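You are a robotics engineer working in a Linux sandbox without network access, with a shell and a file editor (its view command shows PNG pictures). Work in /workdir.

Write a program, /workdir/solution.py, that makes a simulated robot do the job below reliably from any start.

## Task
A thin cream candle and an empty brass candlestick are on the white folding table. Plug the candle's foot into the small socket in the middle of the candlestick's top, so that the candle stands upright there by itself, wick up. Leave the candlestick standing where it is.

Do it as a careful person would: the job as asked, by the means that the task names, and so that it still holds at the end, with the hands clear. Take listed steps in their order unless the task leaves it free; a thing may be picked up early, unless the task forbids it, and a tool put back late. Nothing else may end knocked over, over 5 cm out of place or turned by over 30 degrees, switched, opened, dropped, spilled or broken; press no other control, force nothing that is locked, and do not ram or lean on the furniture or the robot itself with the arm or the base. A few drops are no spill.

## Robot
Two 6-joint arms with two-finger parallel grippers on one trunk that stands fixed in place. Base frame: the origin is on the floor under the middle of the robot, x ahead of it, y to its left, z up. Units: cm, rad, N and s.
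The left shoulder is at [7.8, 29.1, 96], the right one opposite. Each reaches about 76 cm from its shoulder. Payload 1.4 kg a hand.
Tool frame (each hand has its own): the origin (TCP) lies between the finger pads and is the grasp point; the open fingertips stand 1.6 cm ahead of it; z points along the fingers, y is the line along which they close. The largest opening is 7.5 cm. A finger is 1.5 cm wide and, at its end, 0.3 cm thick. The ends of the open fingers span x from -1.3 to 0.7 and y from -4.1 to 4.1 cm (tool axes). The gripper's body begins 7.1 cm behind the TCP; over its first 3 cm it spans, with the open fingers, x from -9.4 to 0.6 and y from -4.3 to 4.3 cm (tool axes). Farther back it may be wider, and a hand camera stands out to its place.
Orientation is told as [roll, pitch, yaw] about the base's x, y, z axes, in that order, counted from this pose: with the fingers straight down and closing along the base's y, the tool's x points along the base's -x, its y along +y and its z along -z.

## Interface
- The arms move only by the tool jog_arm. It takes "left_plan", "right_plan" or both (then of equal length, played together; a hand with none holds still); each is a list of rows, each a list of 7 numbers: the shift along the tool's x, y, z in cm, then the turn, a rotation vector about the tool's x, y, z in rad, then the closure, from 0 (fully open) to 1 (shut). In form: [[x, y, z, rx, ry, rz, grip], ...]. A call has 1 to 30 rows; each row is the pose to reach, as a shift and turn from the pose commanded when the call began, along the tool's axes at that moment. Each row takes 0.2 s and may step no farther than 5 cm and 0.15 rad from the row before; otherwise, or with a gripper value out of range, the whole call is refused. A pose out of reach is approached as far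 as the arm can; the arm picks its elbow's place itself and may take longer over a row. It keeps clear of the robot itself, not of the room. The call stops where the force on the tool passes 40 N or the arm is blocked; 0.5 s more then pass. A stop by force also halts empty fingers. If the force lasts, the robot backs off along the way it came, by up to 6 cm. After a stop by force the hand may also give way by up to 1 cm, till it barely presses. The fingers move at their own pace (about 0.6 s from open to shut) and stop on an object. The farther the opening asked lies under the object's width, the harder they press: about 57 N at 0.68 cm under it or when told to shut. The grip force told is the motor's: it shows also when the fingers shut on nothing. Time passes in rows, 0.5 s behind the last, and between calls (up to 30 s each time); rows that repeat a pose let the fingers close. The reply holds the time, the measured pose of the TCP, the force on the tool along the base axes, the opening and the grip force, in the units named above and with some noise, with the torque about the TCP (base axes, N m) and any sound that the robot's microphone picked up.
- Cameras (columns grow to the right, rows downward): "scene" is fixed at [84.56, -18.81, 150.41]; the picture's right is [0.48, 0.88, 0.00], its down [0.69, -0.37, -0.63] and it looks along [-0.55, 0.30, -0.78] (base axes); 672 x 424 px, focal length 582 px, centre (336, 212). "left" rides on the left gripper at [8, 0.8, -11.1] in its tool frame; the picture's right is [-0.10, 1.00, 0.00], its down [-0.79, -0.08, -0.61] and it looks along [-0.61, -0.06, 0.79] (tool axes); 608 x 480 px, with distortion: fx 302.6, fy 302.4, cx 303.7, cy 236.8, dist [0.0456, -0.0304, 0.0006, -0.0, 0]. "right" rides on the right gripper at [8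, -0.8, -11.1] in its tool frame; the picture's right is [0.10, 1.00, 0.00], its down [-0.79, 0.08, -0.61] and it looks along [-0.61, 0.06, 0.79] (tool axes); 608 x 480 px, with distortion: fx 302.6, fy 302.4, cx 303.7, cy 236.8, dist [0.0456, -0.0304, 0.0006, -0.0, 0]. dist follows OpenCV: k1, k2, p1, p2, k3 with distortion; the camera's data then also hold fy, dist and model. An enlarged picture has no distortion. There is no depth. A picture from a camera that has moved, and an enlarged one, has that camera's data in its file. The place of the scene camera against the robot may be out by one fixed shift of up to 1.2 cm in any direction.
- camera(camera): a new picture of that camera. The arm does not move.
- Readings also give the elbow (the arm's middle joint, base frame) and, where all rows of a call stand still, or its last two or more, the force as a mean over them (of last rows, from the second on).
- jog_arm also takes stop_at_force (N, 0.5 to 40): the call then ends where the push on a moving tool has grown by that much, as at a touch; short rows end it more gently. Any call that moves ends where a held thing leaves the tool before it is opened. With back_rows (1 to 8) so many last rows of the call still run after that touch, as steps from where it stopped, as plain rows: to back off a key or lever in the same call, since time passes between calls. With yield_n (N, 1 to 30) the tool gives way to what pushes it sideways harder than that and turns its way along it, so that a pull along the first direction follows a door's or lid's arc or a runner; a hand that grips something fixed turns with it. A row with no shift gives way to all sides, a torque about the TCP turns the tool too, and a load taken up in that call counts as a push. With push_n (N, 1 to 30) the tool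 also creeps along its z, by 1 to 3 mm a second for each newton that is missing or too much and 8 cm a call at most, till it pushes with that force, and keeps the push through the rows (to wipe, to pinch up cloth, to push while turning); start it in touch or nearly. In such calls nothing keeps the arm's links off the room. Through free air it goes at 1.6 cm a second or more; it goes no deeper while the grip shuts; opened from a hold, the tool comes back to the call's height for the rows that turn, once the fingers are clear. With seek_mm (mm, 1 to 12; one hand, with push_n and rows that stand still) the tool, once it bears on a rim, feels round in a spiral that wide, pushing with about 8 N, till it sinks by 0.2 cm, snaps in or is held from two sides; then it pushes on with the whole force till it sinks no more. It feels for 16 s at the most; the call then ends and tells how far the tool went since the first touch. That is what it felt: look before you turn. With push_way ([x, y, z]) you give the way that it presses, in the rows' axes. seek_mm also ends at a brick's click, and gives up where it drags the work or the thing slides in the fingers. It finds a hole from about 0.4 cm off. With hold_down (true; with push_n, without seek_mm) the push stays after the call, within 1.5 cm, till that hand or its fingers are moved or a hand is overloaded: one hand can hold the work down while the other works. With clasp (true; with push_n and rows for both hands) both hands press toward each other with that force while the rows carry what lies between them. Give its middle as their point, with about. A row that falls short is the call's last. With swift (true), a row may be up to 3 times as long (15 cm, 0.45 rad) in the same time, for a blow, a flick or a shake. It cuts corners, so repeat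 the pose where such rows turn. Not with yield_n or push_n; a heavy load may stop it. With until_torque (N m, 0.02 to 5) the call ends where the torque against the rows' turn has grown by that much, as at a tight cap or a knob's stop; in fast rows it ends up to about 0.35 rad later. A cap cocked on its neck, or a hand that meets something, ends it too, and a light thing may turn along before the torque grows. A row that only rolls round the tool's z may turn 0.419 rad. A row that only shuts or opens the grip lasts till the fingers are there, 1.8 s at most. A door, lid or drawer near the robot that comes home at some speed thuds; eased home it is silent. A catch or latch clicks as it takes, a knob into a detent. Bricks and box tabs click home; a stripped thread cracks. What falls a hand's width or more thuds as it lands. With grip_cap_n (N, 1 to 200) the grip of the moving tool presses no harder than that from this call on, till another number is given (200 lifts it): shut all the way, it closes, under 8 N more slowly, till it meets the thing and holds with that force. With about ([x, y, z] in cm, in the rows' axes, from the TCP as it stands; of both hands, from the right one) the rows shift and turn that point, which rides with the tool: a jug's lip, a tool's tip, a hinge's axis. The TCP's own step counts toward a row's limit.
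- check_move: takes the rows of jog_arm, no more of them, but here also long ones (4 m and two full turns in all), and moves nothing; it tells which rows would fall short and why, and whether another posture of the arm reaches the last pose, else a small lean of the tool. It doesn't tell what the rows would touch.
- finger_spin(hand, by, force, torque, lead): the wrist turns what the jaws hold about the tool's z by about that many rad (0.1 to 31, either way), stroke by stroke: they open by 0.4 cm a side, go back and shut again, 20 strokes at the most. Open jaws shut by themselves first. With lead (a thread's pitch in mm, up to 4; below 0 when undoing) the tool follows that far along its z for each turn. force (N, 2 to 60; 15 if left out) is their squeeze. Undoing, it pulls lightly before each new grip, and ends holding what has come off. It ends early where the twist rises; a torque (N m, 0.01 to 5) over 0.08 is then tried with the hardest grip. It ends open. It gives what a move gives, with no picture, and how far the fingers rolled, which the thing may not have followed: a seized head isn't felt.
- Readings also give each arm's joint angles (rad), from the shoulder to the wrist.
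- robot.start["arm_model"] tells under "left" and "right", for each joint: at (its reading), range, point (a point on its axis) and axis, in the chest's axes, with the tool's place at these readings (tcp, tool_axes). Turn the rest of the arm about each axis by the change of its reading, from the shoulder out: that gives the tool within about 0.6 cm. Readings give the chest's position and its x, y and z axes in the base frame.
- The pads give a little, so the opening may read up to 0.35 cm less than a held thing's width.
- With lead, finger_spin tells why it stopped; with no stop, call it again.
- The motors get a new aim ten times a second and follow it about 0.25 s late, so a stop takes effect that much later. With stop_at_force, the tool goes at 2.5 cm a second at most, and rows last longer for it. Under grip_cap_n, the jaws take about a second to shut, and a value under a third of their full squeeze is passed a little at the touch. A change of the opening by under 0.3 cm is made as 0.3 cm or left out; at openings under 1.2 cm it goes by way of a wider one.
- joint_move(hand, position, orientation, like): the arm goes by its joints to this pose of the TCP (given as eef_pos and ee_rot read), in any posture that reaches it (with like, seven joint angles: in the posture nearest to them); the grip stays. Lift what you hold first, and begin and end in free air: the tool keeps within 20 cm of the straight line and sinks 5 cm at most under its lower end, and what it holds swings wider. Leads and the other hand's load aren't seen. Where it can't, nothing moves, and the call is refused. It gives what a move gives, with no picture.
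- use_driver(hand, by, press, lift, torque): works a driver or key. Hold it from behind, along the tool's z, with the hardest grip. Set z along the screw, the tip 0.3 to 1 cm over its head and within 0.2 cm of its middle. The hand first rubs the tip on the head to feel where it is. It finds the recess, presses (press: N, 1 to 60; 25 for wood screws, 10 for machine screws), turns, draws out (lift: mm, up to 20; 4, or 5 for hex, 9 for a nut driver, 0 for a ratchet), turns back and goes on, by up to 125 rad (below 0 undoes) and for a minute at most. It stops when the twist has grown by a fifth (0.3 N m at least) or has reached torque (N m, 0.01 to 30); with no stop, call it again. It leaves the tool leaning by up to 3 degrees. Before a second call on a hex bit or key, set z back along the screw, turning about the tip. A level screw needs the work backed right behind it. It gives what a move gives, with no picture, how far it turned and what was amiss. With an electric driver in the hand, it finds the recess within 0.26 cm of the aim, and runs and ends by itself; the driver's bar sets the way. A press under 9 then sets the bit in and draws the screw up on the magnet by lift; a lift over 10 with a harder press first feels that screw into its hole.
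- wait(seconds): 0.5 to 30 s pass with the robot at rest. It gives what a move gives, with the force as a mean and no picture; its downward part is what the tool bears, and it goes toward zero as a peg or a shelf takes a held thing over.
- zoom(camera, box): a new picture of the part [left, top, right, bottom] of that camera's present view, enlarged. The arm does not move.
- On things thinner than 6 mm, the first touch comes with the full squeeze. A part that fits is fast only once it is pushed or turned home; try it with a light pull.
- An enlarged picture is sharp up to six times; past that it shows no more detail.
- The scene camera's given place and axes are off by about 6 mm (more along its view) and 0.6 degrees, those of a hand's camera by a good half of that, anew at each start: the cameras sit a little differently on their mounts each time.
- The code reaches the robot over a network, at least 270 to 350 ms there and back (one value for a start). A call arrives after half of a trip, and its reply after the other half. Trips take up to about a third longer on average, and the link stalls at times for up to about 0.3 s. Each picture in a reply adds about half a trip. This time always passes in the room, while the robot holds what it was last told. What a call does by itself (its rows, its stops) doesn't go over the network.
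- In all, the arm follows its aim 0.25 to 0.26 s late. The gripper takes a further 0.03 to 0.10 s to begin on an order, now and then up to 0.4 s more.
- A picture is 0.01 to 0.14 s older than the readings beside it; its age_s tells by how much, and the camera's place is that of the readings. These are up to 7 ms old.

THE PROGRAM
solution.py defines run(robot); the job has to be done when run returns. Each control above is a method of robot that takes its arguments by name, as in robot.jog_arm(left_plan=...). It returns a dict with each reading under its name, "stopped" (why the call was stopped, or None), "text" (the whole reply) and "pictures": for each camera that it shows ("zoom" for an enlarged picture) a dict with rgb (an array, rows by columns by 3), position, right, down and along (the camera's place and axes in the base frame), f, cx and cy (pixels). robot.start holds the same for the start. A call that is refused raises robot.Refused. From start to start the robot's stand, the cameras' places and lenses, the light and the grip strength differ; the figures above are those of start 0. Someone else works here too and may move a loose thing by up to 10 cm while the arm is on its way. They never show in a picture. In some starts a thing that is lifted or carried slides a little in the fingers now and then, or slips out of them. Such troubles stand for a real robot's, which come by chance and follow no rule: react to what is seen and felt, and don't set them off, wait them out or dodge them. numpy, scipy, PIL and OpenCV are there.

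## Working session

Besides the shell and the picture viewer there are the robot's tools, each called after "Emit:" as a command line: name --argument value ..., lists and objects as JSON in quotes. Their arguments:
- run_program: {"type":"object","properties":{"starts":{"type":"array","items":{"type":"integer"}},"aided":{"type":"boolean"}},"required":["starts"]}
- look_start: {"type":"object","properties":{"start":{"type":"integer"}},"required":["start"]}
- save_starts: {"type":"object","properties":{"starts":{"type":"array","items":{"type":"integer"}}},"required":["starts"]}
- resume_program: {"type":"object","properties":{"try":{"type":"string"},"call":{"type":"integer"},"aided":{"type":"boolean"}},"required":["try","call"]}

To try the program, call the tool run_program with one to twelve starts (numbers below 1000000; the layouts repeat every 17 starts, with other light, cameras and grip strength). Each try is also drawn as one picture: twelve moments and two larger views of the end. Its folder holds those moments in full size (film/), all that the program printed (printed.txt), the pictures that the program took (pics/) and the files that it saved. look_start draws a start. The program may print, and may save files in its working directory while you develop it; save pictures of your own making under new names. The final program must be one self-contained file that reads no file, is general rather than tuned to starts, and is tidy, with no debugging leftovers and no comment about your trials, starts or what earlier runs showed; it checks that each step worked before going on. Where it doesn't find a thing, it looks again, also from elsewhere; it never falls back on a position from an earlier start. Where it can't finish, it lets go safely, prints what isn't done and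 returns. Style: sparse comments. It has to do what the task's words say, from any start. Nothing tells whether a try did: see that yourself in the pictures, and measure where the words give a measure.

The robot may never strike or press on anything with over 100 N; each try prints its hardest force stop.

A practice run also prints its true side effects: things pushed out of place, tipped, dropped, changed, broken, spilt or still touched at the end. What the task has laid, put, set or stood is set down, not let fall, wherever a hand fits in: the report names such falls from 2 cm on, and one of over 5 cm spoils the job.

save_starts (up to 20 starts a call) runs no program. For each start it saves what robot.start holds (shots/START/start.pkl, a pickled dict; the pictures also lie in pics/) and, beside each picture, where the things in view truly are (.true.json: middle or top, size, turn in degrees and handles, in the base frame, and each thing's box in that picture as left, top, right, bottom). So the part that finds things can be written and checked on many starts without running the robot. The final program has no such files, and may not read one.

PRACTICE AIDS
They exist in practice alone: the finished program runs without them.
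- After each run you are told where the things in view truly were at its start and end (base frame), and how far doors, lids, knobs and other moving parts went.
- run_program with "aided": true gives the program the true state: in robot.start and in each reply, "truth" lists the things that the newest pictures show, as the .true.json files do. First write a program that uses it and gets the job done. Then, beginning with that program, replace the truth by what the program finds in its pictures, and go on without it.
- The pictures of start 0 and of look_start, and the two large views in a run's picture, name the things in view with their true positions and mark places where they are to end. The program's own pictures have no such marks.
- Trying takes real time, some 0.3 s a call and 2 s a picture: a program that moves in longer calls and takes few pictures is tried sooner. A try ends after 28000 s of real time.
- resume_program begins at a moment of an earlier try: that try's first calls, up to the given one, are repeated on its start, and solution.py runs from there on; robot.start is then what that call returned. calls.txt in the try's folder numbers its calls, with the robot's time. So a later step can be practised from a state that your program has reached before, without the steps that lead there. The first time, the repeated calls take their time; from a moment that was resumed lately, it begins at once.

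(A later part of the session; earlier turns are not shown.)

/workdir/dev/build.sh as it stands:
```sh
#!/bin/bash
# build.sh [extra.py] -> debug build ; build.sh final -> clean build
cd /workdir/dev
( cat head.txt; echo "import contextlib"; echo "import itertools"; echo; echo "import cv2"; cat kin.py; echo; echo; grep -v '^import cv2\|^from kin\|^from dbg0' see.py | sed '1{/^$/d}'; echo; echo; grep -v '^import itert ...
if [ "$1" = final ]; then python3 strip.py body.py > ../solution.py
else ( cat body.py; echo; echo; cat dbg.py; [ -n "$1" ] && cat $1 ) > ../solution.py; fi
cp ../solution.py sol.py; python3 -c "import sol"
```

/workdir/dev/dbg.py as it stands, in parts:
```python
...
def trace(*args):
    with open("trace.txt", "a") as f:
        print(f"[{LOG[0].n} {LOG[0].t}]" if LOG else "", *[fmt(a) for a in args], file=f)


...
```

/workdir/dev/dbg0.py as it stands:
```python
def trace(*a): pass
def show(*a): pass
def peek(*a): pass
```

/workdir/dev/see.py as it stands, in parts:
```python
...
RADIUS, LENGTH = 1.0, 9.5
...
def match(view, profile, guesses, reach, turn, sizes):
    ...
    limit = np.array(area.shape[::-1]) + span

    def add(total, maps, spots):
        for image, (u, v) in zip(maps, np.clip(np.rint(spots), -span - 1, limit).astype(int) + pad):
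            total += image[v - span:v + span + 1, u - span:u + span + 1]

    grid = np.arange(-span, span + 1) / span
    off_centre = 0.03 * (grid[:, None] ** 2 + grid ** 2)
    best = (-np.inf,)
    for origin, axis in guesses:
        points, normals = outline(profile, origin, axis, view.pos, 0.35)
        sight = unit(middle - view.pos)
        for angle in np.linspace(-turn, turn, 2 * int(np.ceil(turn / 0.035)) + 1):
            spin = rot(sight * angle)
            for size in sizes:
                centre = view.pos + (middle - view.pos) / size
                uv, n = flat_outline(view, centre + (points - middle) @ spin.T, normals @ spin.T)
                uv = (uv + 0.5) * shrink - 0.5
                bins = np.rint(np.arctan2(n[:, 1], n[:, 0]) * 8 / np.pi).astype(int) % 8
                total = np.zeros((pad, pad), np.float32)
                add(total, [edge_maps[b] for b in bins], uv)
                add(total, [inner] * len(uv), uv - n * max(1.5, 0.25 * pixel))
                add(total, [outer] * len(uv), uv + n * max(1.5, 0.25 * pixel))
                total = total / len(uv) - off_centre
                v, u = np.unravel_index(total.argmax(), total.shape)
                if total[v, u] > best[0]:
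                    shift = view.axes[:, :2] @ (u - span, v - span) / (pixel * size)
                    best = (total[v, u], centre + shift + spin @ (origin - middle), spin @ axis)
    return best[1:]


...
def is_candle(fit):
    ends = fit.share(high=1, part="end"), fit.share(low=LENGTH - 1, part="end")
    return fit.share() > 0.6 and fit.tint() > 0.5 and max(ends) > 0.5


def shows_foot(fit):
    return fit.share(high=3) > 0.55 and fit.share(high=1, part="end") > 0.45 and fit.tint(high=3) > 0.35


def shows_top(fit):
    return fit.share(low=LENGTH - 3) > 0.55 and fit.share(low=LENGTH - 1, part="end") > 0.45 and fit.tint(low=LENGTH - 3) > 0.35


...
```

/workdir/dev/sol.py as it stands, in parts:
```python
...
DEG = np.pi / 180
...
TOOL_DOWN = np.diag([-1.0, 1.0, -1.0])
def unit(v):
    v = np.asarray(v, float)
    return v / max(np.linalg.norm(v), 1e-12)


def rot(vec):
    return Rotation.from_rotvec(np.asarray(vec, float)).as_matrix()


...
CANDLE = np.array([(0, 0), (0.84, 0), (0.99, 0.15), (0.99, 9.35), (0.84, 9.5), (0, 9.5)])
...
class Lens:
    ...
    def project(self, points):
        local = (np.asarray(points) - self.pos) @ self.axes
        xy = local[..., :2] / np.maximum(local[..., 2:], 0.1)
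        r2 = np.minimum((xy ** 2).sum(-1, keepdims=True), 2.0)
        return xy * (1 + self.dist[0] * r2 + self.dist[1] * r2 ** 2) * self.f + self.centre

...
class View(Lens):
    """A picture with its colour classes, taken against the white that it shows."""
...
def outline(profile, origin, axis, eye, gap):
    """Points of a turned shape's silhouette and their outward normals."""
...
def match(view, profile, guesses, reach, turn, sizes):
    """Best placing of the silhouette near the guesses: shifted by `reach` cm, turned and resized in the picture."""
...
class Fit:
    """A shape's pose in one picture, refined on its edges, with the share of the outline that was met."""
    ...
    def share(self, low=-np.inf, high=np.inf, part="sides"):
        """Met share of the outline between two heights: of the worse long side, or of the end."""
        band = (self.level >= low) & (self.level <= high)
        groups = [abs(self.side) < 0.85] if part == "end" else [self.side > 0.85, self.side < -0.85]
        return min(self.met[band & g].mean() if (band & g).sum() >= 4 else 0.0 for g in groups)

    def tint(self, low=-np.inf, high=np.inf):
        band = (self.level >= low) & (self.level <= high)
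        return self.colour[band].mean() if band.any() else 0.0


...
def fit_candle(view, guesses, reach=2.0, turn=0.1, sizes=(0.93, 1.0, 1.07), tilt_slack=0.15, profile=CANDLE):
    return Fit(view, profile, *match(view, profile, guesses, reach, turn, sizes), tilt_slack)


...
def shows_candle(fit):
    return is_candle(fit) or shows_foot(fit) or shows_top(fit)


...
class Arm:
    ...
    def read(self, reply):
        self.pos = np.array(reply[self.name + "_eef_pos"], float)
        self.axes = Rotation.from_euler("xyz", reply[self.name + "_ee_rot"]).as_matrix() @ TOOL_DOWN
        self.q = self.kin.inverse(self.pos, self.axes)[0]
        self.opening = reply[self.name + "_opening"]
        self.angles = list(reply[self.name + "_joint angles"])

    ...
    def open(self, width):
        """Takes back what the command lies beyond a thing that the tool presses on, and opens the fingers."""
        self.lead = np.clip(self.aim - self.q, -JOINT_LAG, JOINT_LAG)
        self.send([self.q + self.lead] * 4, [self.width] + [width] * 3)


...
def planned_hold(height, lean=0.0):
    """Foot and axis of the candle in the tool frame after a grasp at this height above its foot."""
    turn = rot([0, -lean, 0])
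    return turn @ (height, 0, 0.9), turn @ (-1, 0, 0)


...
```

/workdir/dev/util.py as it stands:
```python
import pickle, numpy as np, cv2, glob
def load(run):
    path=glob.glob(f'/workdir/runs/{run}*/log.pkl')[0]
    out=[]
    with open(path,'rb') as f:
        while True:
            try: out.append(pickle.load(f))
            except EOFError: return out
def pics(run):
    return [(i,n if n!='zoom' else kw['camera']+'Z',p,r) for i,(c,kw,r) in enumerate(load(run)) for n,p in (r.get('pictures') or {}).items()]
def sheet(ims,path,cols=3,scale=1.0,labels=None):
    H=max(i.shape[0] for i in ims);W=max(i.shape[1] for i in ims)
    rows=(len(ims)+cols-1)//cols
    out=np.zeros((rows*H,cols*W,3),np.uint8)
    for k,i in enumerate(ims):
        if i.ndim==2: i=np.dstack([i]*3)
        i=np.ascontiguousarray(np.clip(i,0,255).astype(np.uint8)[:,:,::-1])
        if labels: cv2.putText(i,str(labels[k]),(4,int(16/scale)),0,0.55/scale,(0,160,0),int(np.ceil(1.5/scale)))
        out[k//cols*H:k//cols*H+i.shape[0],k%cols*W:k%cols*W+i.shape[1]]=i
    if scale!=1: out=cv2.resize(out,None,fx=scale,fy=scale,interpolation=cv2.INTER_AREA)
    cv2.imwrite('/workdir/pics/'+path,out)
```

View /workdir/pics/a.png

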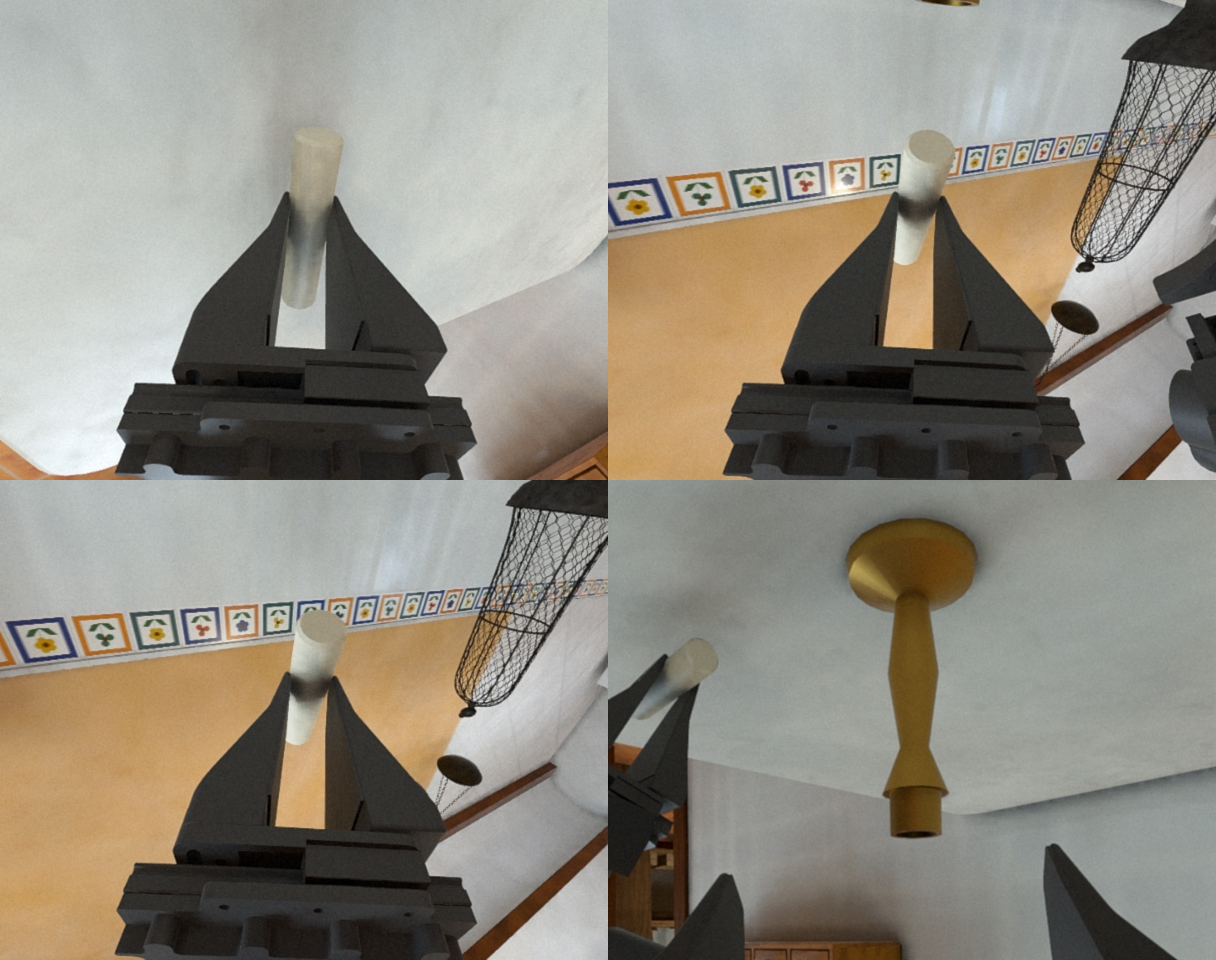

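```bash
cd /workdir/dev; cp ../solution.py final_v1.py; ./build.sh; cat > t_80.py <<'E'
import json, sys
from sol import *
import sol
sol.show=lambda *a:None; sol.trace=lambda *a:None
from util import sheet
d='/workdir/runs/033_start80/pics/'
def pic(n):
    p=json.load(open(d+n+'.json')); p['rgb']=cv2.imread(d+n+'.png')[:,:,::-1].copy(); return p
p0=pic('000_right'); l0=Lens(p0)
mount_pos=np.array([8,-0.8,-11.1]); mount_ax=Rotation.from_matrix(np.array([[0.10,1,0],[-0.79,0.08,-0.61],[-0.61,0.06,0.79]]).T).as_matrix()
ims=[]
for n in ('035_right','041_right','061_right'):
    p=pic(n); v=View(p); axes=v.axes@mount_ax.T; pos=v.pos-axes@mount_pos
    best=[]
    for a in range(-50,51,10):
        foot,axis=planned_hold(4.3,a*DEG)
        fit=fit_candle(v,[(pos+axes@foot,axes@axis)],3.0,0.07,(0.9,0.95,1.0,1.05))
        f,ax=axes.T@(fit.origin-pos),axes.T@fit.axis
        print(n,a,f,np.degrees(np.arctan2(ax[2],-ax[0])).round(1),'share %.2f tint %.2f low %.2f lt %.2f top %.2f tt %.2f ends %.2f %.2f'%(fit.share(),fit.tint(),fit.share(high=3),fit.tint(high=3),fit.share(low=6.5),fit.tint(low=6.5),fit.share(high=1,part='end'),fit.share(low=8.5,part='end')),shows_candle(fit))
    ims+= [p['rgb'],v.cream*255]
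sheet(ims,'a.png',cols=2,scale=0.8)
E
python3 t_80.py
```

```text
035_right -50 [ 3.47  0.19 -1.56] 50.1 share 0.78 tint 0.98 low 0.38 lt 0.95 top 0.95 tt 1.00 ends 0.20 0.47 True
035_right -40 [ 4.    0.17 -0.91] 40.5 share 0.31 tint 0.93 low 0.16 lt 1.00 top 0.23 tt 0.79 ends 0.67 0.47 False
035_right -30 [ 3.91  0.19 -0.07] 27.7 share 0.45 tint 0.73 low 0.43 lt 1.00 top 0.48 tt 0.35 ends 0.47 0.40 False
035_right -20 [ 2.34  0.12 -0.83] 16.8 share 0.41 tint 0.74 low 0.17 lt 0.62 top 0.00 tt 0.79 ends 0.42 0.80 False
035_right -10 [4.   0.21 0.77] -0.4 share 0.57 tint 0.82 low 0.95 lt 1.00 top 0.83 tt 0.80 ends 1.00 1.00 True
035_right 0 [3.99 0.22 0.8 ] -0.6 share 0.61 tint 0.83 low 1.00 lt 1.00 top 0.87 tt 0.83 ends 1.00 1.00 True
035_right 10 [3.98 0.22 0.83] -0.7 share 0.59 tint 0.83 low 0.95 lt 1.00 top 0.91 tt 0.85 ends 1.00 1.00 True
035_right 20 [3.85 0.5  2.51] -12.5 share 0.64 tint 0.81 low 0.30 lt 0.88 top 0.95 tt 0.87 ends 0.26 0.89 True
035_right 30 [2.97 0.83 4.43] -25.1 share 0.51 tint 0.86 low 0.35 lt 1.00 top 0.82 tt 0.88 ends 0.55 0.81 True
035_right 40 [3.3  0.47 2.8 ] -38.3 share 0.31 tint 0.54 low 0.10 lt 1.00 top 0.29 tt 0.16 ends 0.70 0.39 False
035_right 50 [2.97 0.22 3.36] -50.5 share 0.24 tint 0.55 low 0.23 lt 1.00 top 0.50 tt 0.16 ends 0.67 0.60 False
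041_right -50 [ 4.69  0.22 -2.41] 47.6 share 0.38 tint 0.54 low 0.40 lt 0.71 top 0.00 tt 0.15 ends 0.33 0.87 False
041_right -40 [0.42 0.32 1.95] 32.8 share 0.79 tint 0.73 low 0.40 lt 0.41 top 1.00 tt 0.89 ends 0.60 0.47 True
041_right -30 [ 3.88  0.23 -0.44] 29.8 share 0.35 tint 0.78 low 0.70 lt 0.93 top 0.00 tt 0.96 ends 0.94 0.27 True
041_right -20 [ 3.83  0.23 -0.03] 24.6 share 0.35 tint 0.79 low 0.61 lt 0.93 top 0.00 tt 0.90 ends 0.71 0.20 True
041_right -10 [3.79 0.4  0.33] 16.9 share 0.30 tint 0.67 low 0.52 lt 0.91 top 0.04 tt 0.54 ends 1.00 0.20 False
041_right 0 [3.71 0.35 1.16] -0.5 share 0.20 tint 0.44 low 0.19 lt 0.90 top 0.00 tt 0.06 ends 0.53 0.27 False
041_right 10 [3.78 0.38 1.41] -12.0 share 0.31 tint 0.40 low 0.19 lt 0.89 top 0.41 tt 0.00 ends 0.26 0.28 False
041_right 20 [3.43 0.4  2.4 ] -25.5 share 0.22 tint 0.40 low 0.20 lt 0.91 top 0.14 tt 0.00 ends 0.35 0.62 False
041_right 30 [3.32 0.41 2.53] -33.7 share 0.19 tint 0.39 low 0.14 lt 0.90 top 0.18 tt 0.00 ends 0.72 0.44 False
041_right 40 [2.91 0.51 3.32] -45.7 share 0.18 tint 0.41 low 0.05 lt 0.93 top 0.33 tt 0.00 ends 0.83 0.44 False
041_right 50 [2.81 0.53 3.45] -50.8 share 0.16 tint 0.41 low 0.05 lt 0.93 top 0.35 tt 0.00 ends 0.94 0.55 False
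061_right -50 [ 3.78  0.3  -1.06] 54.2 share 0.61 tint 0.91 low 0.23 lt 0.94 top 0.81 tt 0.92 ends 0.47 0.20 False
061_right -40 [0.88 0.32 1.35] 34.5 share 0.65 tint 0.72 low 0.36 lt 0.40 top 1.00 tt 0.89 ends 0.33 0.00 False
061_right -30 [2.71 0.27 0.47] 28.4 share 0.34 tint 0.76 low 0.78 lt 0.77 top 0.00 tt 0.88 ends 0.24 0.13 False
061_right -20 [4.   0.3  0.33] 21.4 share 0.32 tint 0.79 low 0.43 lt 0.94 top 0.00 tt 0.87 ends 0.42 0.20 False
061_right -10 [4.19 0.31 0.33] 20.6 share 0.35 tint 0.72 low 0.35 lt 0.77 top 0.00 tt 0.86 ends 0.35 0.13 False
061_right 0 [4.89 0.32 0.38] 17.5 share 0.33 tint 0.64 low 0.14 lt 0.53 top 0.00 tt 0.85 ends 0.32 0.13 False
061_right 10 [4.21 0.33 1.07] -1.7 share 0.30 tint 0.38 low 0.33 lt 0.76 top 0.26 tt 0.08 ends 0.63 0.47 False
061_right 20 [4.25 0.41 1.49] -20.0 share 0.27 tint 0.33 low 0.10 lt 0.70 top 0.27 tt 0.00 ends 0.35 0.56 False
061_right 30 [3.35 0.43 2.43] -32.5 share 0.16 tint 0.39 low 0.10 lt 0.91 top 0.14 tt 0.00 ends 0.56 0.44 False
061_right 40 [3.08 0.34 3.07] -41.0 share 0.16 tint 0.40 low 0.09 lt 0.93 top 0.24 tt 0.00 ends 0.38 0.33 False
061_right 50 [1.52 0.32 4.25] -57.2 share 0.39 tint 0.36 low 0.36 lt 0.79 top 0.65 tt 0.00 ends 0.19 0.90 False
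```

View /workdir/pics/a.png

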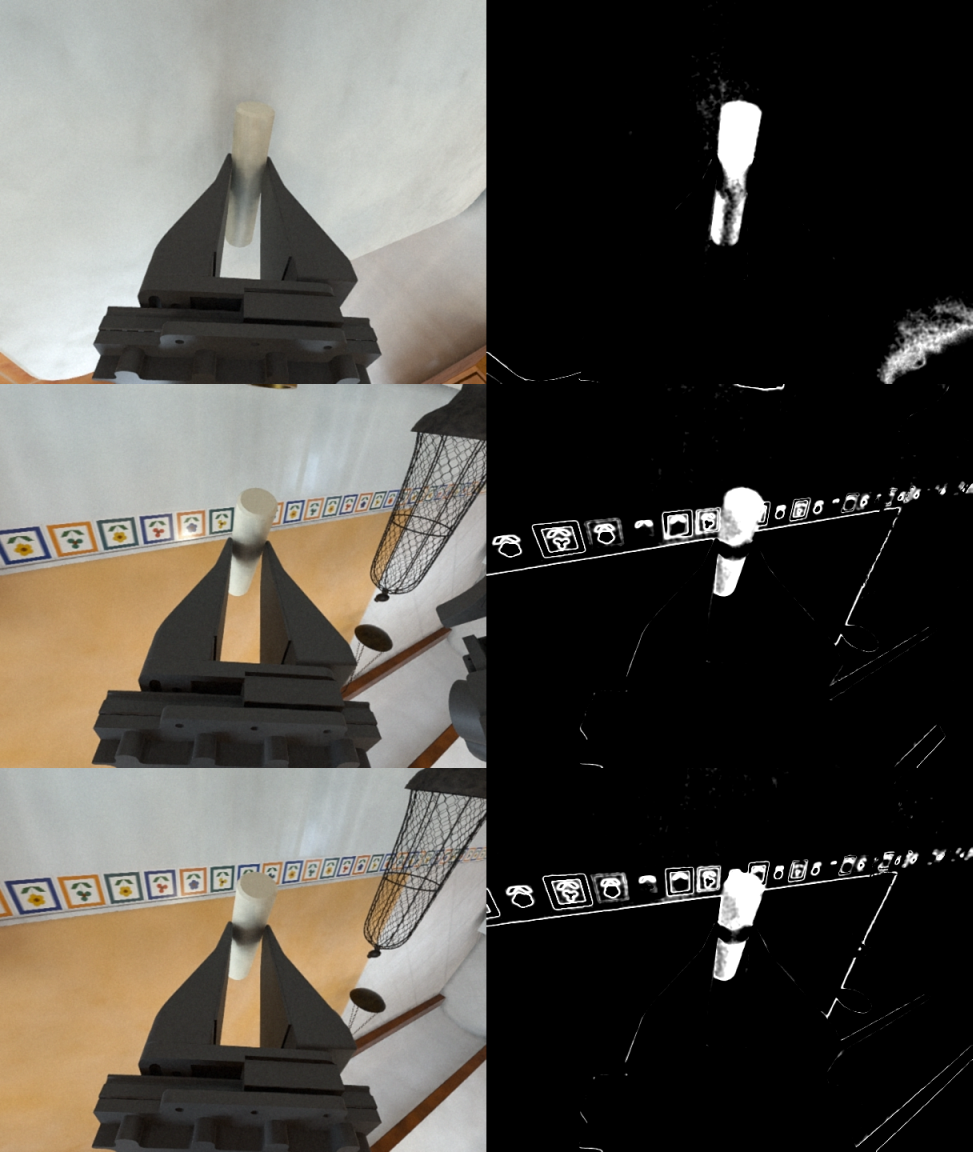

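Emit:
run_program --starts '[80]' --aided true

```text
start 80: the program ran to its end; ended at 106 s after 79 calls; force stops 0; side effects: none; picture: runs/034_start80/film.png
truly, at the start (base frame, cm): wax candle middle [65.0, -5.8, 77.0], turned 0.0 degrees; brass candlestick middle [72.0, 8.0, 83.3], turned 0.0 degrees
truly, at the end (base frame, cm): wax candle middle [71.9, 8.0, 93.3], turned 81.0 degrees; brass candlestick middle [72.0, 8.0, 83.3], turned 0.0 degrees
Done: the candle stands in the candlestick.
```

```bash
cd /workdir/dev; cat > probe.py <<'E'
import pickle, numpy as np
from scipy.spatial.transform import Rotation
def run(robot):
    out=[robot.start]
    for cam in ("right","scene","left"):
        r=robot.camera(camera=cam); out.append(r)
    r=robot.wait(seconds=0.5); out.append(r)
    print(out[2]["truth"]); print(r["text"][:900])
    pickle.dump(out,open("probe.pkl","wb"))
E
cp probe.py ../solution.py
```

```text
(no output)
```

Emit:
resume_program --try "033_start80" --call 33 --aided true

```text
start 80: the program ran to its end; ended at 54 s after 4 calls; force stops 0; side effects: candle is still touched; picture: runs/035_start80/film.png
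truly, at the start (base frame, cm): wax candle middle [65.0, -5.8, 77.0], turned 0.0 degrees; brass candlestick middle [72.0, 8.0, 83.3], turned 0.0 degrees
truly, at the end (base frame, cm): wax candle middle [69.9, 6.0, 99.5], turned 68.0 degrees; brass candlestick middle [72.0, 8.0, 83.3], turned 0.0 degrees
[{'name': 'wax candle', 'centre': [69.9, 6.0, 99.5], 'size': [2.0, 2.0, 9.5], 'yaw': 68.0, 'tilt': 29, 'foot_top_z': [94.7, 104.4]}, {'name': 'brass candlestick', 'centre': [72.0, 8.0, 83.3], 'size': [7.2, 7.2, 14.7], 'yaw': 0.0, 'tilt': 0, 'foot_top_z': [76.0, 90.7]}]
t: 54.2
left_eef_pos: [58.63, 19.76, 96.23]
left_ee_rot: [0.018, -0.914, -0.745]
left_force: [-5.0, -0.5, -1.0]
left_mean force: [-5.21, -0.09, -0.85]
left_torque: [-0.01, 0.02, 0.03]
left_opening: 7.5
left_gripper_force: 0.0
left_joint angles: [0.075, 0.499, 0.0, 1.478, 0.361, 1.072, -0.447]
left_elbow: [20.6, 28.9, 119.19]
right_eef_pos: [67.02, 5.02, 100.17]
right_ee_rot: [0.19, -1.545, 0.336]
right_force: [-5.0, -3.8, 0.2]
right_mean force: [-5.7, -3.47, 0.34]
right_torque: [0.01, 0.09, -0.03]
right_opening: 1.82
right_gripper_force: 50.4
right_joint angles: [0.52, 0.883, 0.0, 1.232, -0.52, 1.567, 0.005]
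right_elbow: [25.4, -18.89, 112.71]
chest position: [0.01, 0.01, 96.01]
chest axes: [[1.0, 0.0, 0.0], [0.0, 1.0, 0.0], [0.0, 0.0, 1.0]]
```

```bash
cd /workdir/dev; cp final_v1.py ../solution.py; cat > t_80b.py <<'E'
import json, sys, time
from sol import *
import sol
sol.show=lambda *a:None; sol.trace=lambda *a:None
from util import sheet
d='/workdir/runs/033_start80/pics/'
def pic(n):
    p=json.load(open(d+n+'.json')); p['rgb']=cv2.imread(d+n+'.png')[:,:,::-1].copy(); return p
mount_pos=np.array([8,-0.8,-11.1]); mount_ax=Rotation.from_matrix(np.array([[0.10,1,0],[-0.79,0.08,-0.61],[-0.61,0.06,0.79]]).T).as_matrix()
ims=[]
for n in ('035_right','041_right','061_right'):
    p=pic(n); v=View(p); axes=v.axes@mount_ax.T; pos=v.pos-axes@mount_pos
    t=time.time()
    G=[]
    for a,h,dep in itertools.product(range(-48,49,6),np.arange(0.5,9.1,1.0),(-0.5,0.3,1.1,1.9)):
        ax=rot([0,a*DEG,0])@(-1,0,0)
        G.append((pos+axes@(np.array([0,0.2,dep])-ax*h),axes@ax))
    G.insert(0,G[len(G)//2])
    o,a=match(v,CANDLE,G,0.5,0.03,(1.0,))
    print(time.time()-t,len(G))
    fit=Fit(v,CANDLE,o,a)
    for o,a in ((o,a),(fit.origin,fit.axis)):
        f,ax=axes.T@(o-pos),axes.T@a
        print(n,f,np.degrees(np.arctan2(ax[2],-ax[0])).round(1),ax,'depth',f[2]-ax[2]*f[0]/ax[0],'share %.2f tint %.2f low %.2f lt %.2f top %.2f tt %.2f ends %.2f %.2f'%(fit.share(),fit.tint(),fit.share(high=3),fit.tint(high=3),fit.share(low=6.5),fit.tint(low=6.5),fit.share(high=1,part='end'),fit.share(low=8.5,part='end')),shows_candle(fit))
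    im=cv2.resize(p['rgb'][100:340,200:440],None,fx=2,fy=2)
    for u in v.project(outline(CANDLE,fit.origin,fit.axis,v.pos,0.2)[0]): cv2.circle(im,(int((u[0]+.5-200)*2),int((u[1]+.5-100)*2)),1,(255,0,0),-1)
    ims.append(im)
sheet(ims,'a.png',cols=3)
E
python3 t_80b.py
```

```text
1.9562914371490479 613
035_right [3.71 0.25 1.64] -6.0 [-0.99  0.   -0.1 ] depth 1.2502535043461227 share 0.61 tint 0.83 low 0.95 lt 1.00 top 0.91 tt 0.84 ends 1.00 1.00 True
035_right [3.98 0.22 0.83] -0.7 [-1.    0.   -0.01] depth 0.7767163325365801 share 0.61 tint 0.83 low 0.95 lt 1.00 top 0.91 tt 0.84 ends 1.00 1.00 True
1.9597203731536865 613
041_right [0.08 0.17 0.55] 41.9 [-0.74  0.01  0.67] depth 0.6222590756518291 share 0.88 tint 0.74 low 0.72 lt 0.54 top 0.91 tt 0.86 ends 0.33 0.13 False
041_right [-0.92  0.32  2.74] 33.7 [-0.83  0.01  0.55] depth 2.1253062992551746 share 0.88 tint 0.74 low 0.72 lt 0.54 top 0.91 tt 0.86 ends 0.33 0.13 False
1.9019191265106201 613
061_right [0.08 0.17 0.55] 41.9 [-0.74  0.01  0.67] depth 0.6222590756518223 share 0.83 tint 0.72 low 0.60 lt 0.57 top 0.91 tt 0.81 ends 0.27 0.13 False
061_right [-0.99  0.32  2.82] 33.4 [-0.83  0.01  0.55] depth 2.162218757816616 share 0.83 tint 0.72 low 0.60 lt 0.57 top 0.91 tt 0.81 ends 0.27 0.13 False
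```

View /workdir/pics/a.png

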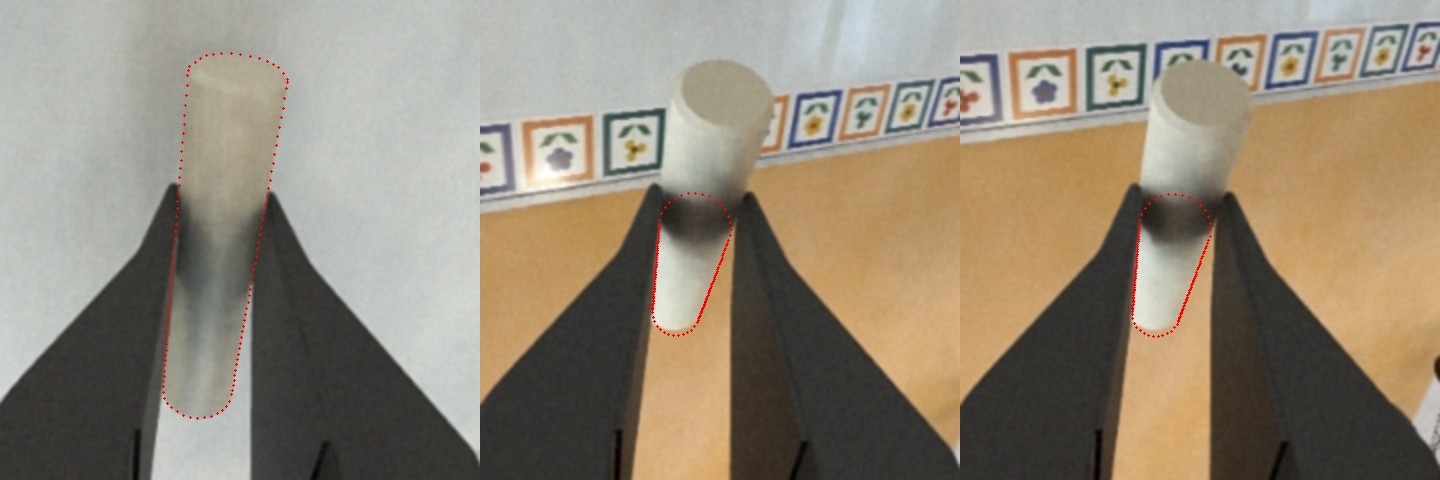

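```bash
cd /workdir/runs; python3 - <<'E'
import glob,re,numpy as np
n=0
for f in sorted(glob.glob('0[2-3]*/trace.txt')):
    if f[:3] in('025','032','031','030','029'): tag='(faked?)'
    else: tag=''
    prev=None; n+=1; first=None
    for l in open(f):
        if '] marks' in l or '] sink' in l and 0: pass
        if '] sink' in l: prev=None
        m=re.match(r'\[(\d+) ([\d.]+)\] held \(\[(.*?)\] \[(.*?)\]\) depth (\S+) (\S+)',l)
        if m:
            foot=np.array(m[3].split(),float); ax=np.array(m[4].split(),float)
            cur=np.array([-foot@ax,np.degrees(np.arctan2(ax[2],-ax[0])),float(m[5]),float(m[6])])
            if prev is not None and (abs(cur[0]-prev[0])>0.35 or abs(cur[1]-prev[1])>5 or abs(cur[2]-prev[2])>0.7):
                print(f.split('/')[0],tag,m[1],prev.round(2),cur.round(2))
            prev=cur
print(n)
E
grep -h 'held\|hover' 034*/trace.txt | cut -c1-150 | head
```

```text
023_start45  37 [  4.57 -11.53   1.12   1.86] [ 4.08 -6.91  1.28  1.86]
023_start45  43 [ 4.08 -6.91  1.28  1.86] [  4.52 -10.41   1.11   1.86]
025_start57 (faked?) 27 [ 4.59 -6.91  2.29  1.84] [ 5.05 -0.57  2.41  1.84]
025_start57 (faked?) 30 [ 5.05 -0.57  2.41  1.84] [ 4.55 -5.14  2.33  1.84]
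025_start65 (faked?) 46 [ 4.41 -0.    0.93  1.84] [5.33 4.   1.06 1.84]
025_start65 (faked?) 53 [5.33 4.   1.06 1.84] [4.43 0.57 0.91 1.84]
78
[8 10.5] hover 26.89 (4.30 0.00 0.49 1) [65.15 -0.01 78.59] [ 0.03 -1.   -0.04]
[29 39.4] held ([4.08 0.27 0.78] [-1.    0.   -0.01]) depth 0.75 1.84
[34 51.5] held ([4.06 0.28 0.77] [-1. -0.  0.]) depth 0.77 1.86
[37 51.5] held ([4.09 0.27 0.64] [-1.    0.    0.02]) depth 0.72 1.86
[42 60.2] held ([4.09 0.27 0.62] [-1.   -0.    0.01]) depth 0.67 1.84
[47 65.5] held ([4.08 0.27 0.62] [-1.    0.    0.02]) depth 0.70 1.84
[53 71.0] held ([4.08 0.27 0.63] [-1.    0.    0.02]) depth 0.69 1.84
```

```bash
cd /workdir/dev; cat > t_low.py <<'E'
import sys,glob,re,os
from see import *
from util import load
for d in sorted(glob.glob('/workdir/runs/034*')+glob.glob('/workdir/runs/023*')+glob.glob('/workdir/runs/024*')):
    run=os.path.basename(d); L=load(run)
    T=open(d+'/trace.txt').read()
    m=re.search(r'\[(\d+) [\d.]+\] held \(\[(.*?)\] \[(.*?)\]\)',T); k=int(m[1]); foot=np.array(m[2].split(),float); ax=np.array(m[3].split(),float)
    for i in range(k+1,k+6):
        name,kw,r=L[i]
        if name=='jog_arm' and 'right_plan' in kw and len(kw['right_plan'])>10:
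            j=max(j for j in range(i) if 'right_eef_pos' in L[j][2]); p=np.array(L[j][2]['right_eef_pos']); A=Rotation.from_euler('xyz',L[j][2]['right_ee_rot']).as_matrix()@TOOL_DOWN
            z=[]
            for row in [[0]*7]+kw['right_plan']:
                P=p+A@row[:3]; R=A@rot(row[3:6]); z.append([(P+R@(foot+ax*h))[2] for h in (0,9.5)])
            z=np.array(z); print(run,'start',z[0].round(1),'min foot/top rel',(z.min(0)-z[0]).round(1),'at',z.argmin(0)); break
E
python3 t_low.py; python3 - <<'E'
import sys; sys.path.insert(0,'/workdir/dev')
from util import *
import os
d='/workdir/runs/033_start80/film/'; print(sorted(os.listdir(d)))
E
```

```text
023_start38 start [80.8 80.9] min foot/top rel [-0.4 -0.4] at [1 1]
023_start39 start [80.7 80.4] min foot/top rel [-0.8 -0.8] at [1 1]
023_start41 start [80.9 80.9] min foot/top rel [-0.6 -0.6] at [1 1]
023_start42 start [80.4 80.6] min foot/top rel [-0.5 -0.5] at [1 1]
023_start43 start [81.2 80.9] min foot/top rel [-0.9 -0.8] at [1 1]
023_start45 start [81.6 81.3] min foot/top rel [-0.8 -0.7] at [1 1]
023_start47 start [79.5 79.9] min foot/top rel [-0.8 -0.7] at [1 1]
023_start48 start [80.2 80.4] min foot/top rel [-0.9 -0.8] at [1 1]
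023_start49 start [80.9 81.2] min foot/top rel [-0.7 -0.6] at [1 1]
023_start50 start [81.1 81.2] min foot/top rel [-0.6 -0.5] at [1 1]
023_start51 start [80.6 81. ] min foot/top rel [-0.3 -0.3] at [1 1]
023_start52 start [81.4 81.6] min foot/top rel [-0.7 -0.7] at [1 1]
024_start21 start [82.4 82.4] min foot/top rel [-0.5 -0.5] at [1 1]
024_start27 start [81.2 81. ] min foot/top rel [-1. -1.] at [1 1]
024_start39 start [80.7 80.3] min foot/top rel [-0.7 -0.6] at [1 1]
024_start45 start [81.7 81.4] min foot/top rel [-0.  0.] at [1 0]
034_start80 start [82.1 81.9] min foot/top rel [-0.5 -0.5] at [1 1]
['00_0s.png', '01_10s.png', '02_21s.png', '03_39s.png', '04_59s.png', '05_72s.png', '06_80s.png', '07_91s.png', '08_102s.png', '09_123s.png', '10_137s.png', '11_154s.png']
```

```bash
cd /workdir/dev; cat > probe.py <<'E'
import pickle, numpy as np
from scipy.spatial.transform import Rotation
def run(robot):
    out=[robot.start]
    for cam in ("right","scene"):
        r=robot.camera(camera=cam); out.append(r)
    r=robot.wait(seconds=0.5); out.append(r)
    A=Rotation.from_euler("xyz",r["right_ee_rot"]).as_matrix()@np.diag([-1.,1,-1])
    c=out[2]["truth"][0]; print(c, "centre in tool", (A.T@(np.array(c["centre"])-r["right_eef_pos"])).round(2), "tool x tilt", np.degrees(np.arccos(abs(A[2,0]))).round(1), r["right_opening"])
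    pickle.dump(out,open("probe.pkl","wb"))
E
cp probe.py ../solution.py
```

```text
(no output)
```

Emit:
resume_program --try "033_start80" --call 30 --aided true

```text
start 80: the program ran to its end; ended at 46 s after 3 calls; force stops 0; side effects: candle is still touched; picture: runs/036_start80/film.png
truly, at the start (base frame, cm): wax candle middle [65.0, -5.8, 77.0], turned 0.0 degrees; brass candlestick middle [72.0, 8.0, 83.3], turned 0.0 degrees
truly, at the end (base frame, cm): wax candle middle [64.6, -6.0, 80.2], turned 0.0 degrees; brass candlestick middle [72.0, 8.0, 83.3], turned 0.0 degrees
{'name': 'wax candle', 'centre': [64.5, -6.0, 80.1], 'size': [2.0, 2.0, 9.5], 'yaw': 0.0, 'tilt': 89, 'foot_top_z': [79.0, 81.2]} centre in tool [-1.81 -0.5   1.91] tool x tilt 88.3 1.86
```

Emit:
resume_program --try "033_start80" --call 31 --aided true

```text
start 80: the program ran to its end; ended at 52 s after 3 calls; force stops 0; side effects: candle is still touched; picture: runs/037_start80/film.png
truly, at the start (base frame, cm): wax candle middle [65.0, -5.8, 77.0], turned 0.0 degrees; brass candlestick middle [72.0, 8.0, 83.3], turned 0.0 degrees
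truly, at the end (base frame, cm): wax candle middle [69.1, 4.7, 97.7], turned 70.0 degrees; brass candlestick middle [72.0, 8.0, 83.3], turned 0.0 degrees
{'name': 'wax candle', 'centre': [69.1, 4.7, 97.7], 'size': [2.0, 2.0, 9.5], 'yaw': 70.0, 'tilt': 39, 'foot_top_z': [93.2, 102.3]} centre in tool [ 0.29 -0.89  2.99] tool x tilt 15.4 1.82
```

```bash
cd /workdir/dev; cp final_v1.py ../solution.py; cp see.py see_v2.py; cp act.py act_v5.py
cat > mk_holds.py <<'E'
import glob,re,os,pickle,json
from see import *
from util import load
out=[]
for d in sorted(glob.glob('/workdir/runs/02[1-9]*')+glob.glob('/workdir/runs/03[0-4]*')):
    if not os.path.exists(d+'/trace.txt'): continue
    run=os.path.basename(d); L=load(run); lines=open(d+'/trace.txt').read().splitlines()
    mounts={}
    for n in ('left','right'):
        s=L[0][2]; A=Rotation.from_euler('xyz',s[n+'_ee_rot']).as_matrix()@TOOL_DOWN; l=Lens(s['pictures'][n]); mounts[n]=A.T@(l.pos-np.array(s[n+'_eef_pos'])),A.T@l.axes
    cnt=0
    for a,b in zip(lines,lines[1:]):
        m=re.match(r'\[(\d+) [\d.]+\] held \(\[(.*?)\] \[(.*?)\]\) depth (\S+) (\S+)',b)
        if m:
            cam=re.search(r'hold candle (\w+)',a)[1]; k=int(m[1]); name,kw,r=L[k]
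            if not r.get('pictures'): continue
            foot=np.array(m[2].split(),float); ax=np.array(m[3].split(),float)
            cnt+=1
            if cnt in(1,2,4) or abs(ax[2])>0.25 or ax[0]>0:
                out.append(dict(run=run,k=k,cam=cam,pic=list(r['pictures'].values())[0],mount=mounts[cam],foot=foot,axis=ax,opening=float(m[5])))
pickle.dump(out,open('holds.pkl','wb')); print(len(out))
D=np.array([[h['foot'][2]-h['axis'][2]*h['foot'][0]/h['axis'][0],np.degrees(np.arcsin(h['axis'][2])),h['foot'][1],h['opening']] for h in out])
print(np.percentile(D,[0,1,5,25,50,75,95,99,100],axis=0).round(2))
for h,d in zip(out,D):
    if d[0]>1.5: print(h['run'],h['k'],d.round(2))
E
python3 mk_holds.py; grep -n -i 'slip' -B3 /workdir/runs/033_start76/printed.txt | head; sed -n 24,34p /workdir/runs/033_start76/calls.txt
```

```text
1:Trying again: the candle slipped out of the fingers
24 33.0 s jog_arm
25 34.1 s jog_arm
26 36.6 s jog_arm
27 38.2 s jog_arm
28 40.9 s jog_arm
29 42.8 s jog_arm
30 45.8 s jog_arm
31 51.3 s jog_arm
32 51.6 s camera
33 52.4 s zoom
34 53.5 s zoomTraceback (most recent call last):
  File "/workdir/dev/mk_holds.py", line 7, in <module>
    run=os.path.basename(d); L=load(run); lines=open(d+'/trace.txt').read().splitlines()
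                               ~~~~^^^^^
  File "/workdir/dev/util.py", line 3, in load
    path=glob.glob(f'/workdir/runs/{run}*/log.pkl')[0]
         ~~~~~~~~~~~~~~~~~~~~~~~~~~~~~~~~~~~~~~~~~~^^^
IndexError: list index out of range
```

```bash
cd /workdir/dev; sed -i "s|if not os.path.exists(d+'/trace.txt'): continue|if not (os.path.exists(d+'/trace.txt') and os.path.exists(d+'/log.pkl')): continue|" mk_holds.py; python3 mk_holds.py
```

```text
181
[[-8.000e-01 -1.626e+01 -3.600e-01  1.830e+00]
 [-7.900e-01 -1.471e+01 -3.400e-01  1.840e+00]
 [ 1.300e-01 -1.037e+01 -2.900e-01  1.840e+00]
 [ 6.400e-01 -8.630e+00 -1.400e-01  1.860e+00]
 [ 9.200e-01 -7.470e+00 -1.000e-02  1.870e+00]
 [ 1.300e+00 -2.870e+00  1.500e-01  1.880e+00]
 [ 1.950e+00  1.507e+01  3.700e-01  1.900e+00]
 [ 2.280e+00  3.503e+01  4.000e-01  1.910e+00]
 [ 2.420e+00  3.616e+01  4.500e-01  1.910e+00]]
022_start33 24 [ 1.51 -8.63 -0.12  1.86]
022_start33 29 [ 1.56 -8.63 -0.11  1.86]
022_start33 41 [ 1.54 -8.05 -0.12  1.86]
023_start39 22 [ 1.99 -7.47  0.19  1.87]
023_start39 27 [ 1.97 -7.47  0.19  1.87]
023_start39 36 [ 1.97 -6.89  0.18  1.87]
023_start47 22 [ 1.85 -8.63  0.34  1.87]
023_start47 27 [ 1.86 -8.05  0.35  1.87]
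023_start47 36 [ 2.05 -4.59  0.33  1.87]
024_start39 23 [ 1.96 -7.47  0.19  1.87]
024_start39 28 [ 1.95 -7.47  0.19  1.87]
024_start39 36 [ 2.02 -6.32  0.18  1.87]
024_start53 34 [  1.93 -13.3    0.06   1.86]
025_start57 20 [ 2.3  -6.89 -0.09  1.84]
025_start57 27 [ 2.42 -0.57 -0.12  1.84]
025_start57 35 [ 2.28 -6.89 -0.1   1.84]
025_start63 30 [  1.75 -13.89  -0.1    1.88]
025_start64 33 [  1.76 -15.66   0.07   1.87]
025_start64 40 [  1.78 -16.26   0.07   1.87]
031_start1084 29 [ 1.78 -9.21  0.39  1.85]
031_start1084 34 [ 1.74 -8.63  0.39  1.85]
031_start1084 46 [ 1.83 -7.47  0.38  1.85]
031_start1098 36 [ 1.59 -0.57  0.02  1.86]
031_start1098 41 [ 1.52 -0.   -0.01  1.86]
031_start1098 53 [ 1.53 -0.   -0.02  1.86]
032_start67 62 [ 1.54 34.75 -0.17  1.83]
032_start71 31 [ 1.53 -8.63 -0.01  1.89]
```

```bash
cd /workdir/dev; python3 - <<'E'
s=open('see.py').read()
s=s.replace('''    best = (-np.inf,)
    for origin, axis in guesses:
        points, normals = outline(profile, origin, axis, view.pos, 0.35)
        sight = unit(middle - view.pos)
''','''    sight = unit(middle - view.pos)
    best = (-np.inf,)
    for origin, axis in guesses:
        points, normals = outline(profile, origin, axis, view.pos, 0.35)
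        # A long outline counts for more, or a well-lit part would pass for the whole.
        extent = np.linalg.norm(np.ptp(view.project(points), axis=0))
''')
s=s.replace("total = total / len(uv) - off_centre","total = (total / len(uv) - off_centre - 0.25) * extent")
open('see.py','w').write(s)
E
cat > t_hold.py <<'E'
import json, sys, time, pickle, itertools
from see import *
from util import sheet
from multiprocessing import Pool
H=pickle.load(open('holds.pkl','rb'))
d='/workdir/runs/033_start80/pics/'
def pic(n):
    p=json.load(open(d+n+'.json')); p['rgb']=cv2.imread(d+n+'.png')[:,:,::-1].copy(); return p
mount=np.array([8,-0.8,-11.1]),Rotation.from_matrix(np.array([[0.10,1,0],[-0.79,0.08,-0.61],[-0.61,0.06,0.79]]).T).as_matrix()
X=[dict(run='80',k=n,pic=pic(n),mount=mount,foot=np.array([3.98,.22,.8]),axis=np.array([-1.,0,0]),real=1) for n in ('041_right','061_right','101_right')]
def slid(held):
    foot,axis=held
    pads=foot-axis*foot[0]/axis[0]
    out=[]
    for turn,height,outward in itertools.product((0,*range(-42,43,6)),(-foot@axis,*np.arange(1,9)),(0,-0.7,0.7,1.4)):
        way=rot([0,turn*DEG,0])@axis
        out.append((pads+(0,0,outward)-way*height,way))
    return out
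def one(a):
    i,h=a; cv2.setNumThreads(1)
    v=View(h['pic']); axes=v.axes@h['mount'][1].T; pos=v.pos-axes@h['mount'][0]
    rng=np.random.default_rng(i)
    foot,axis=h['foot'],unit(h['axis'])
    n=fit_candle(v,[(pos+axes@foot,axes@axis)],0.8,0.04,(0.97,1,1.03))
    if not h.get('real'):
        pads=foot-axis*foot[0]/axis[0]; r=rot([0,rng.uniform(-30,30)*DEG,0]); foot,axis=pads+r@(foot-pads)+r@axis*rng.uniform(-2,2)-(0,0,rng.uniform(0,1)),r@axis
    p=fit_candle(v,[(pos+axes@foot,axes@axis)],0.8,0.04,(0.97,1,1.03))
    t=time.time()
    w=fit_candle(v,[(pos+axes@f,axes@x) for f,x in slid((foot,axis))],0.5,0.03,(1.0,))
    def desc(fit):
        f,ax=axes.T@(fit.origin-pos),axes.T@fit.axis
        ext=np.linalg.norm(np.diff(v.project([fit.origin,fit.origin+fit.axis*LENGTH]),axis=0))
        return np.array([np.linalg.norm(f-h['foot']),np.degrees(np.arccos(np.clip(ax@unit(h['axis']),-1,1))),is_candle(fit),shows_foot(fit),shows_top(fit),fit.met.mean() if len(fit.met) else 0,ext])
    im=h['pic']['rgb'].copy()
    for u in v.project(outline(CANDLE,w.origin,w.axis,v.pos,0.2)[0]): cv2.circle(im,(int(u[0]+.5),int(u[1]+.5)),1,(255,0,0),-1)
    return h['run'],h['k'],v.f[0]>330,desc(n),desc(p),desc(w),time.time()-t,im
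np.set_printoptions(precision=2,suppress=True,linewidth=200)
if __name__=='__main__':
    with Pool(4) as P: R=P.map(one,list(enumerate(X+H)))
    pickle.dump(R,open('t_hold.pkl','wb'))
    for r in R[:3]: print(r[:7])
    for z in (0,1):
        S=[r for r in R[3:] if r[2]==z]; print('zoom',z,len(S),'narrow flags',np.mean([r[3][2:6] for r in S],0),'time',np.mean([r[6] for r in S]))
        print(' wide err pct',np.percentile([r[5][:2] for r in S],[50,90,95,100],axis=0).T)
        print(' perturbed narrow: wrong&accepted',sum((r[4][0]>0.7 or r[4][1]>8) and r[4][2:5].any() for r in S),'wrong&both',sum((r[4][0]>0.7 or r[4][1]>8) and r[4][3:5].all() for r in S))
    sheet([r[7][80:360,160:460] for r in R[:3]],'a.png',cols=3,scale=1.5)
E
nproc; timeout 560 python3 t_hold.py
```

```text
2
('80', '041_right', np.False_, array([  0.29,   1.03,   0.  ,   0.  ,   0.  ,   0.48, 161.77]), array([  0.29,   1.03,   0.  ,   0.  ,   0.  ,   0.48, 161.77]), array([  2.24,  37.99,   0.  ,   0.  ,   0.  ,   0.44, 205.66]), 4.018944025039673)
('80', '061_right', np.False_, array([  0.52,   0.83,   0.  ,   0.  ,   0.  ,   0.48, 159.41]), array([  0.52,   0.83,   0.  ,   0.  ,   0.  ,   0.48, 159.41]), array([  2.2 ,  42.03,   0.  ,   0.  ,   0.  ,   0.46, 211.65]), 3.7315123081207275)
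('80', '101_right', np.False_, array([  0.5 ,   1.37,   0.  ,   0.  ,   0.  ,   0.56, 167.81]), array([  0.5 ,   1.37,   0.  ,   0.  ,   0.  ,   0.56, 167.81]), array([  2.76,  46.61,   0.  ,   0.  ,   0.  ,   0.48, 206.3 ]), 3.8797380924224854)
zoom 0 132 narrow flags [0.81 0.98 0.58 0.77] time 3.6633470437743445
 wide err pct [[ 0.04  0.89  1.79  6.89]
 [ 0.51 25.09 33.27 65.46]]
 perturbed narrow: wrong&accepted 26 wrong&both 1
zoom 1 49 narrow flags [0.71 0.98 0.12 0.78] time 3.7249488003399907
 wide err pct [[ 0.07  2.14  2.71  5.4 ]
 [ 1.84 19.64 24.38 28.65]]
 perturbed narrow: wrong&accepted 2 wrong&both 0
```

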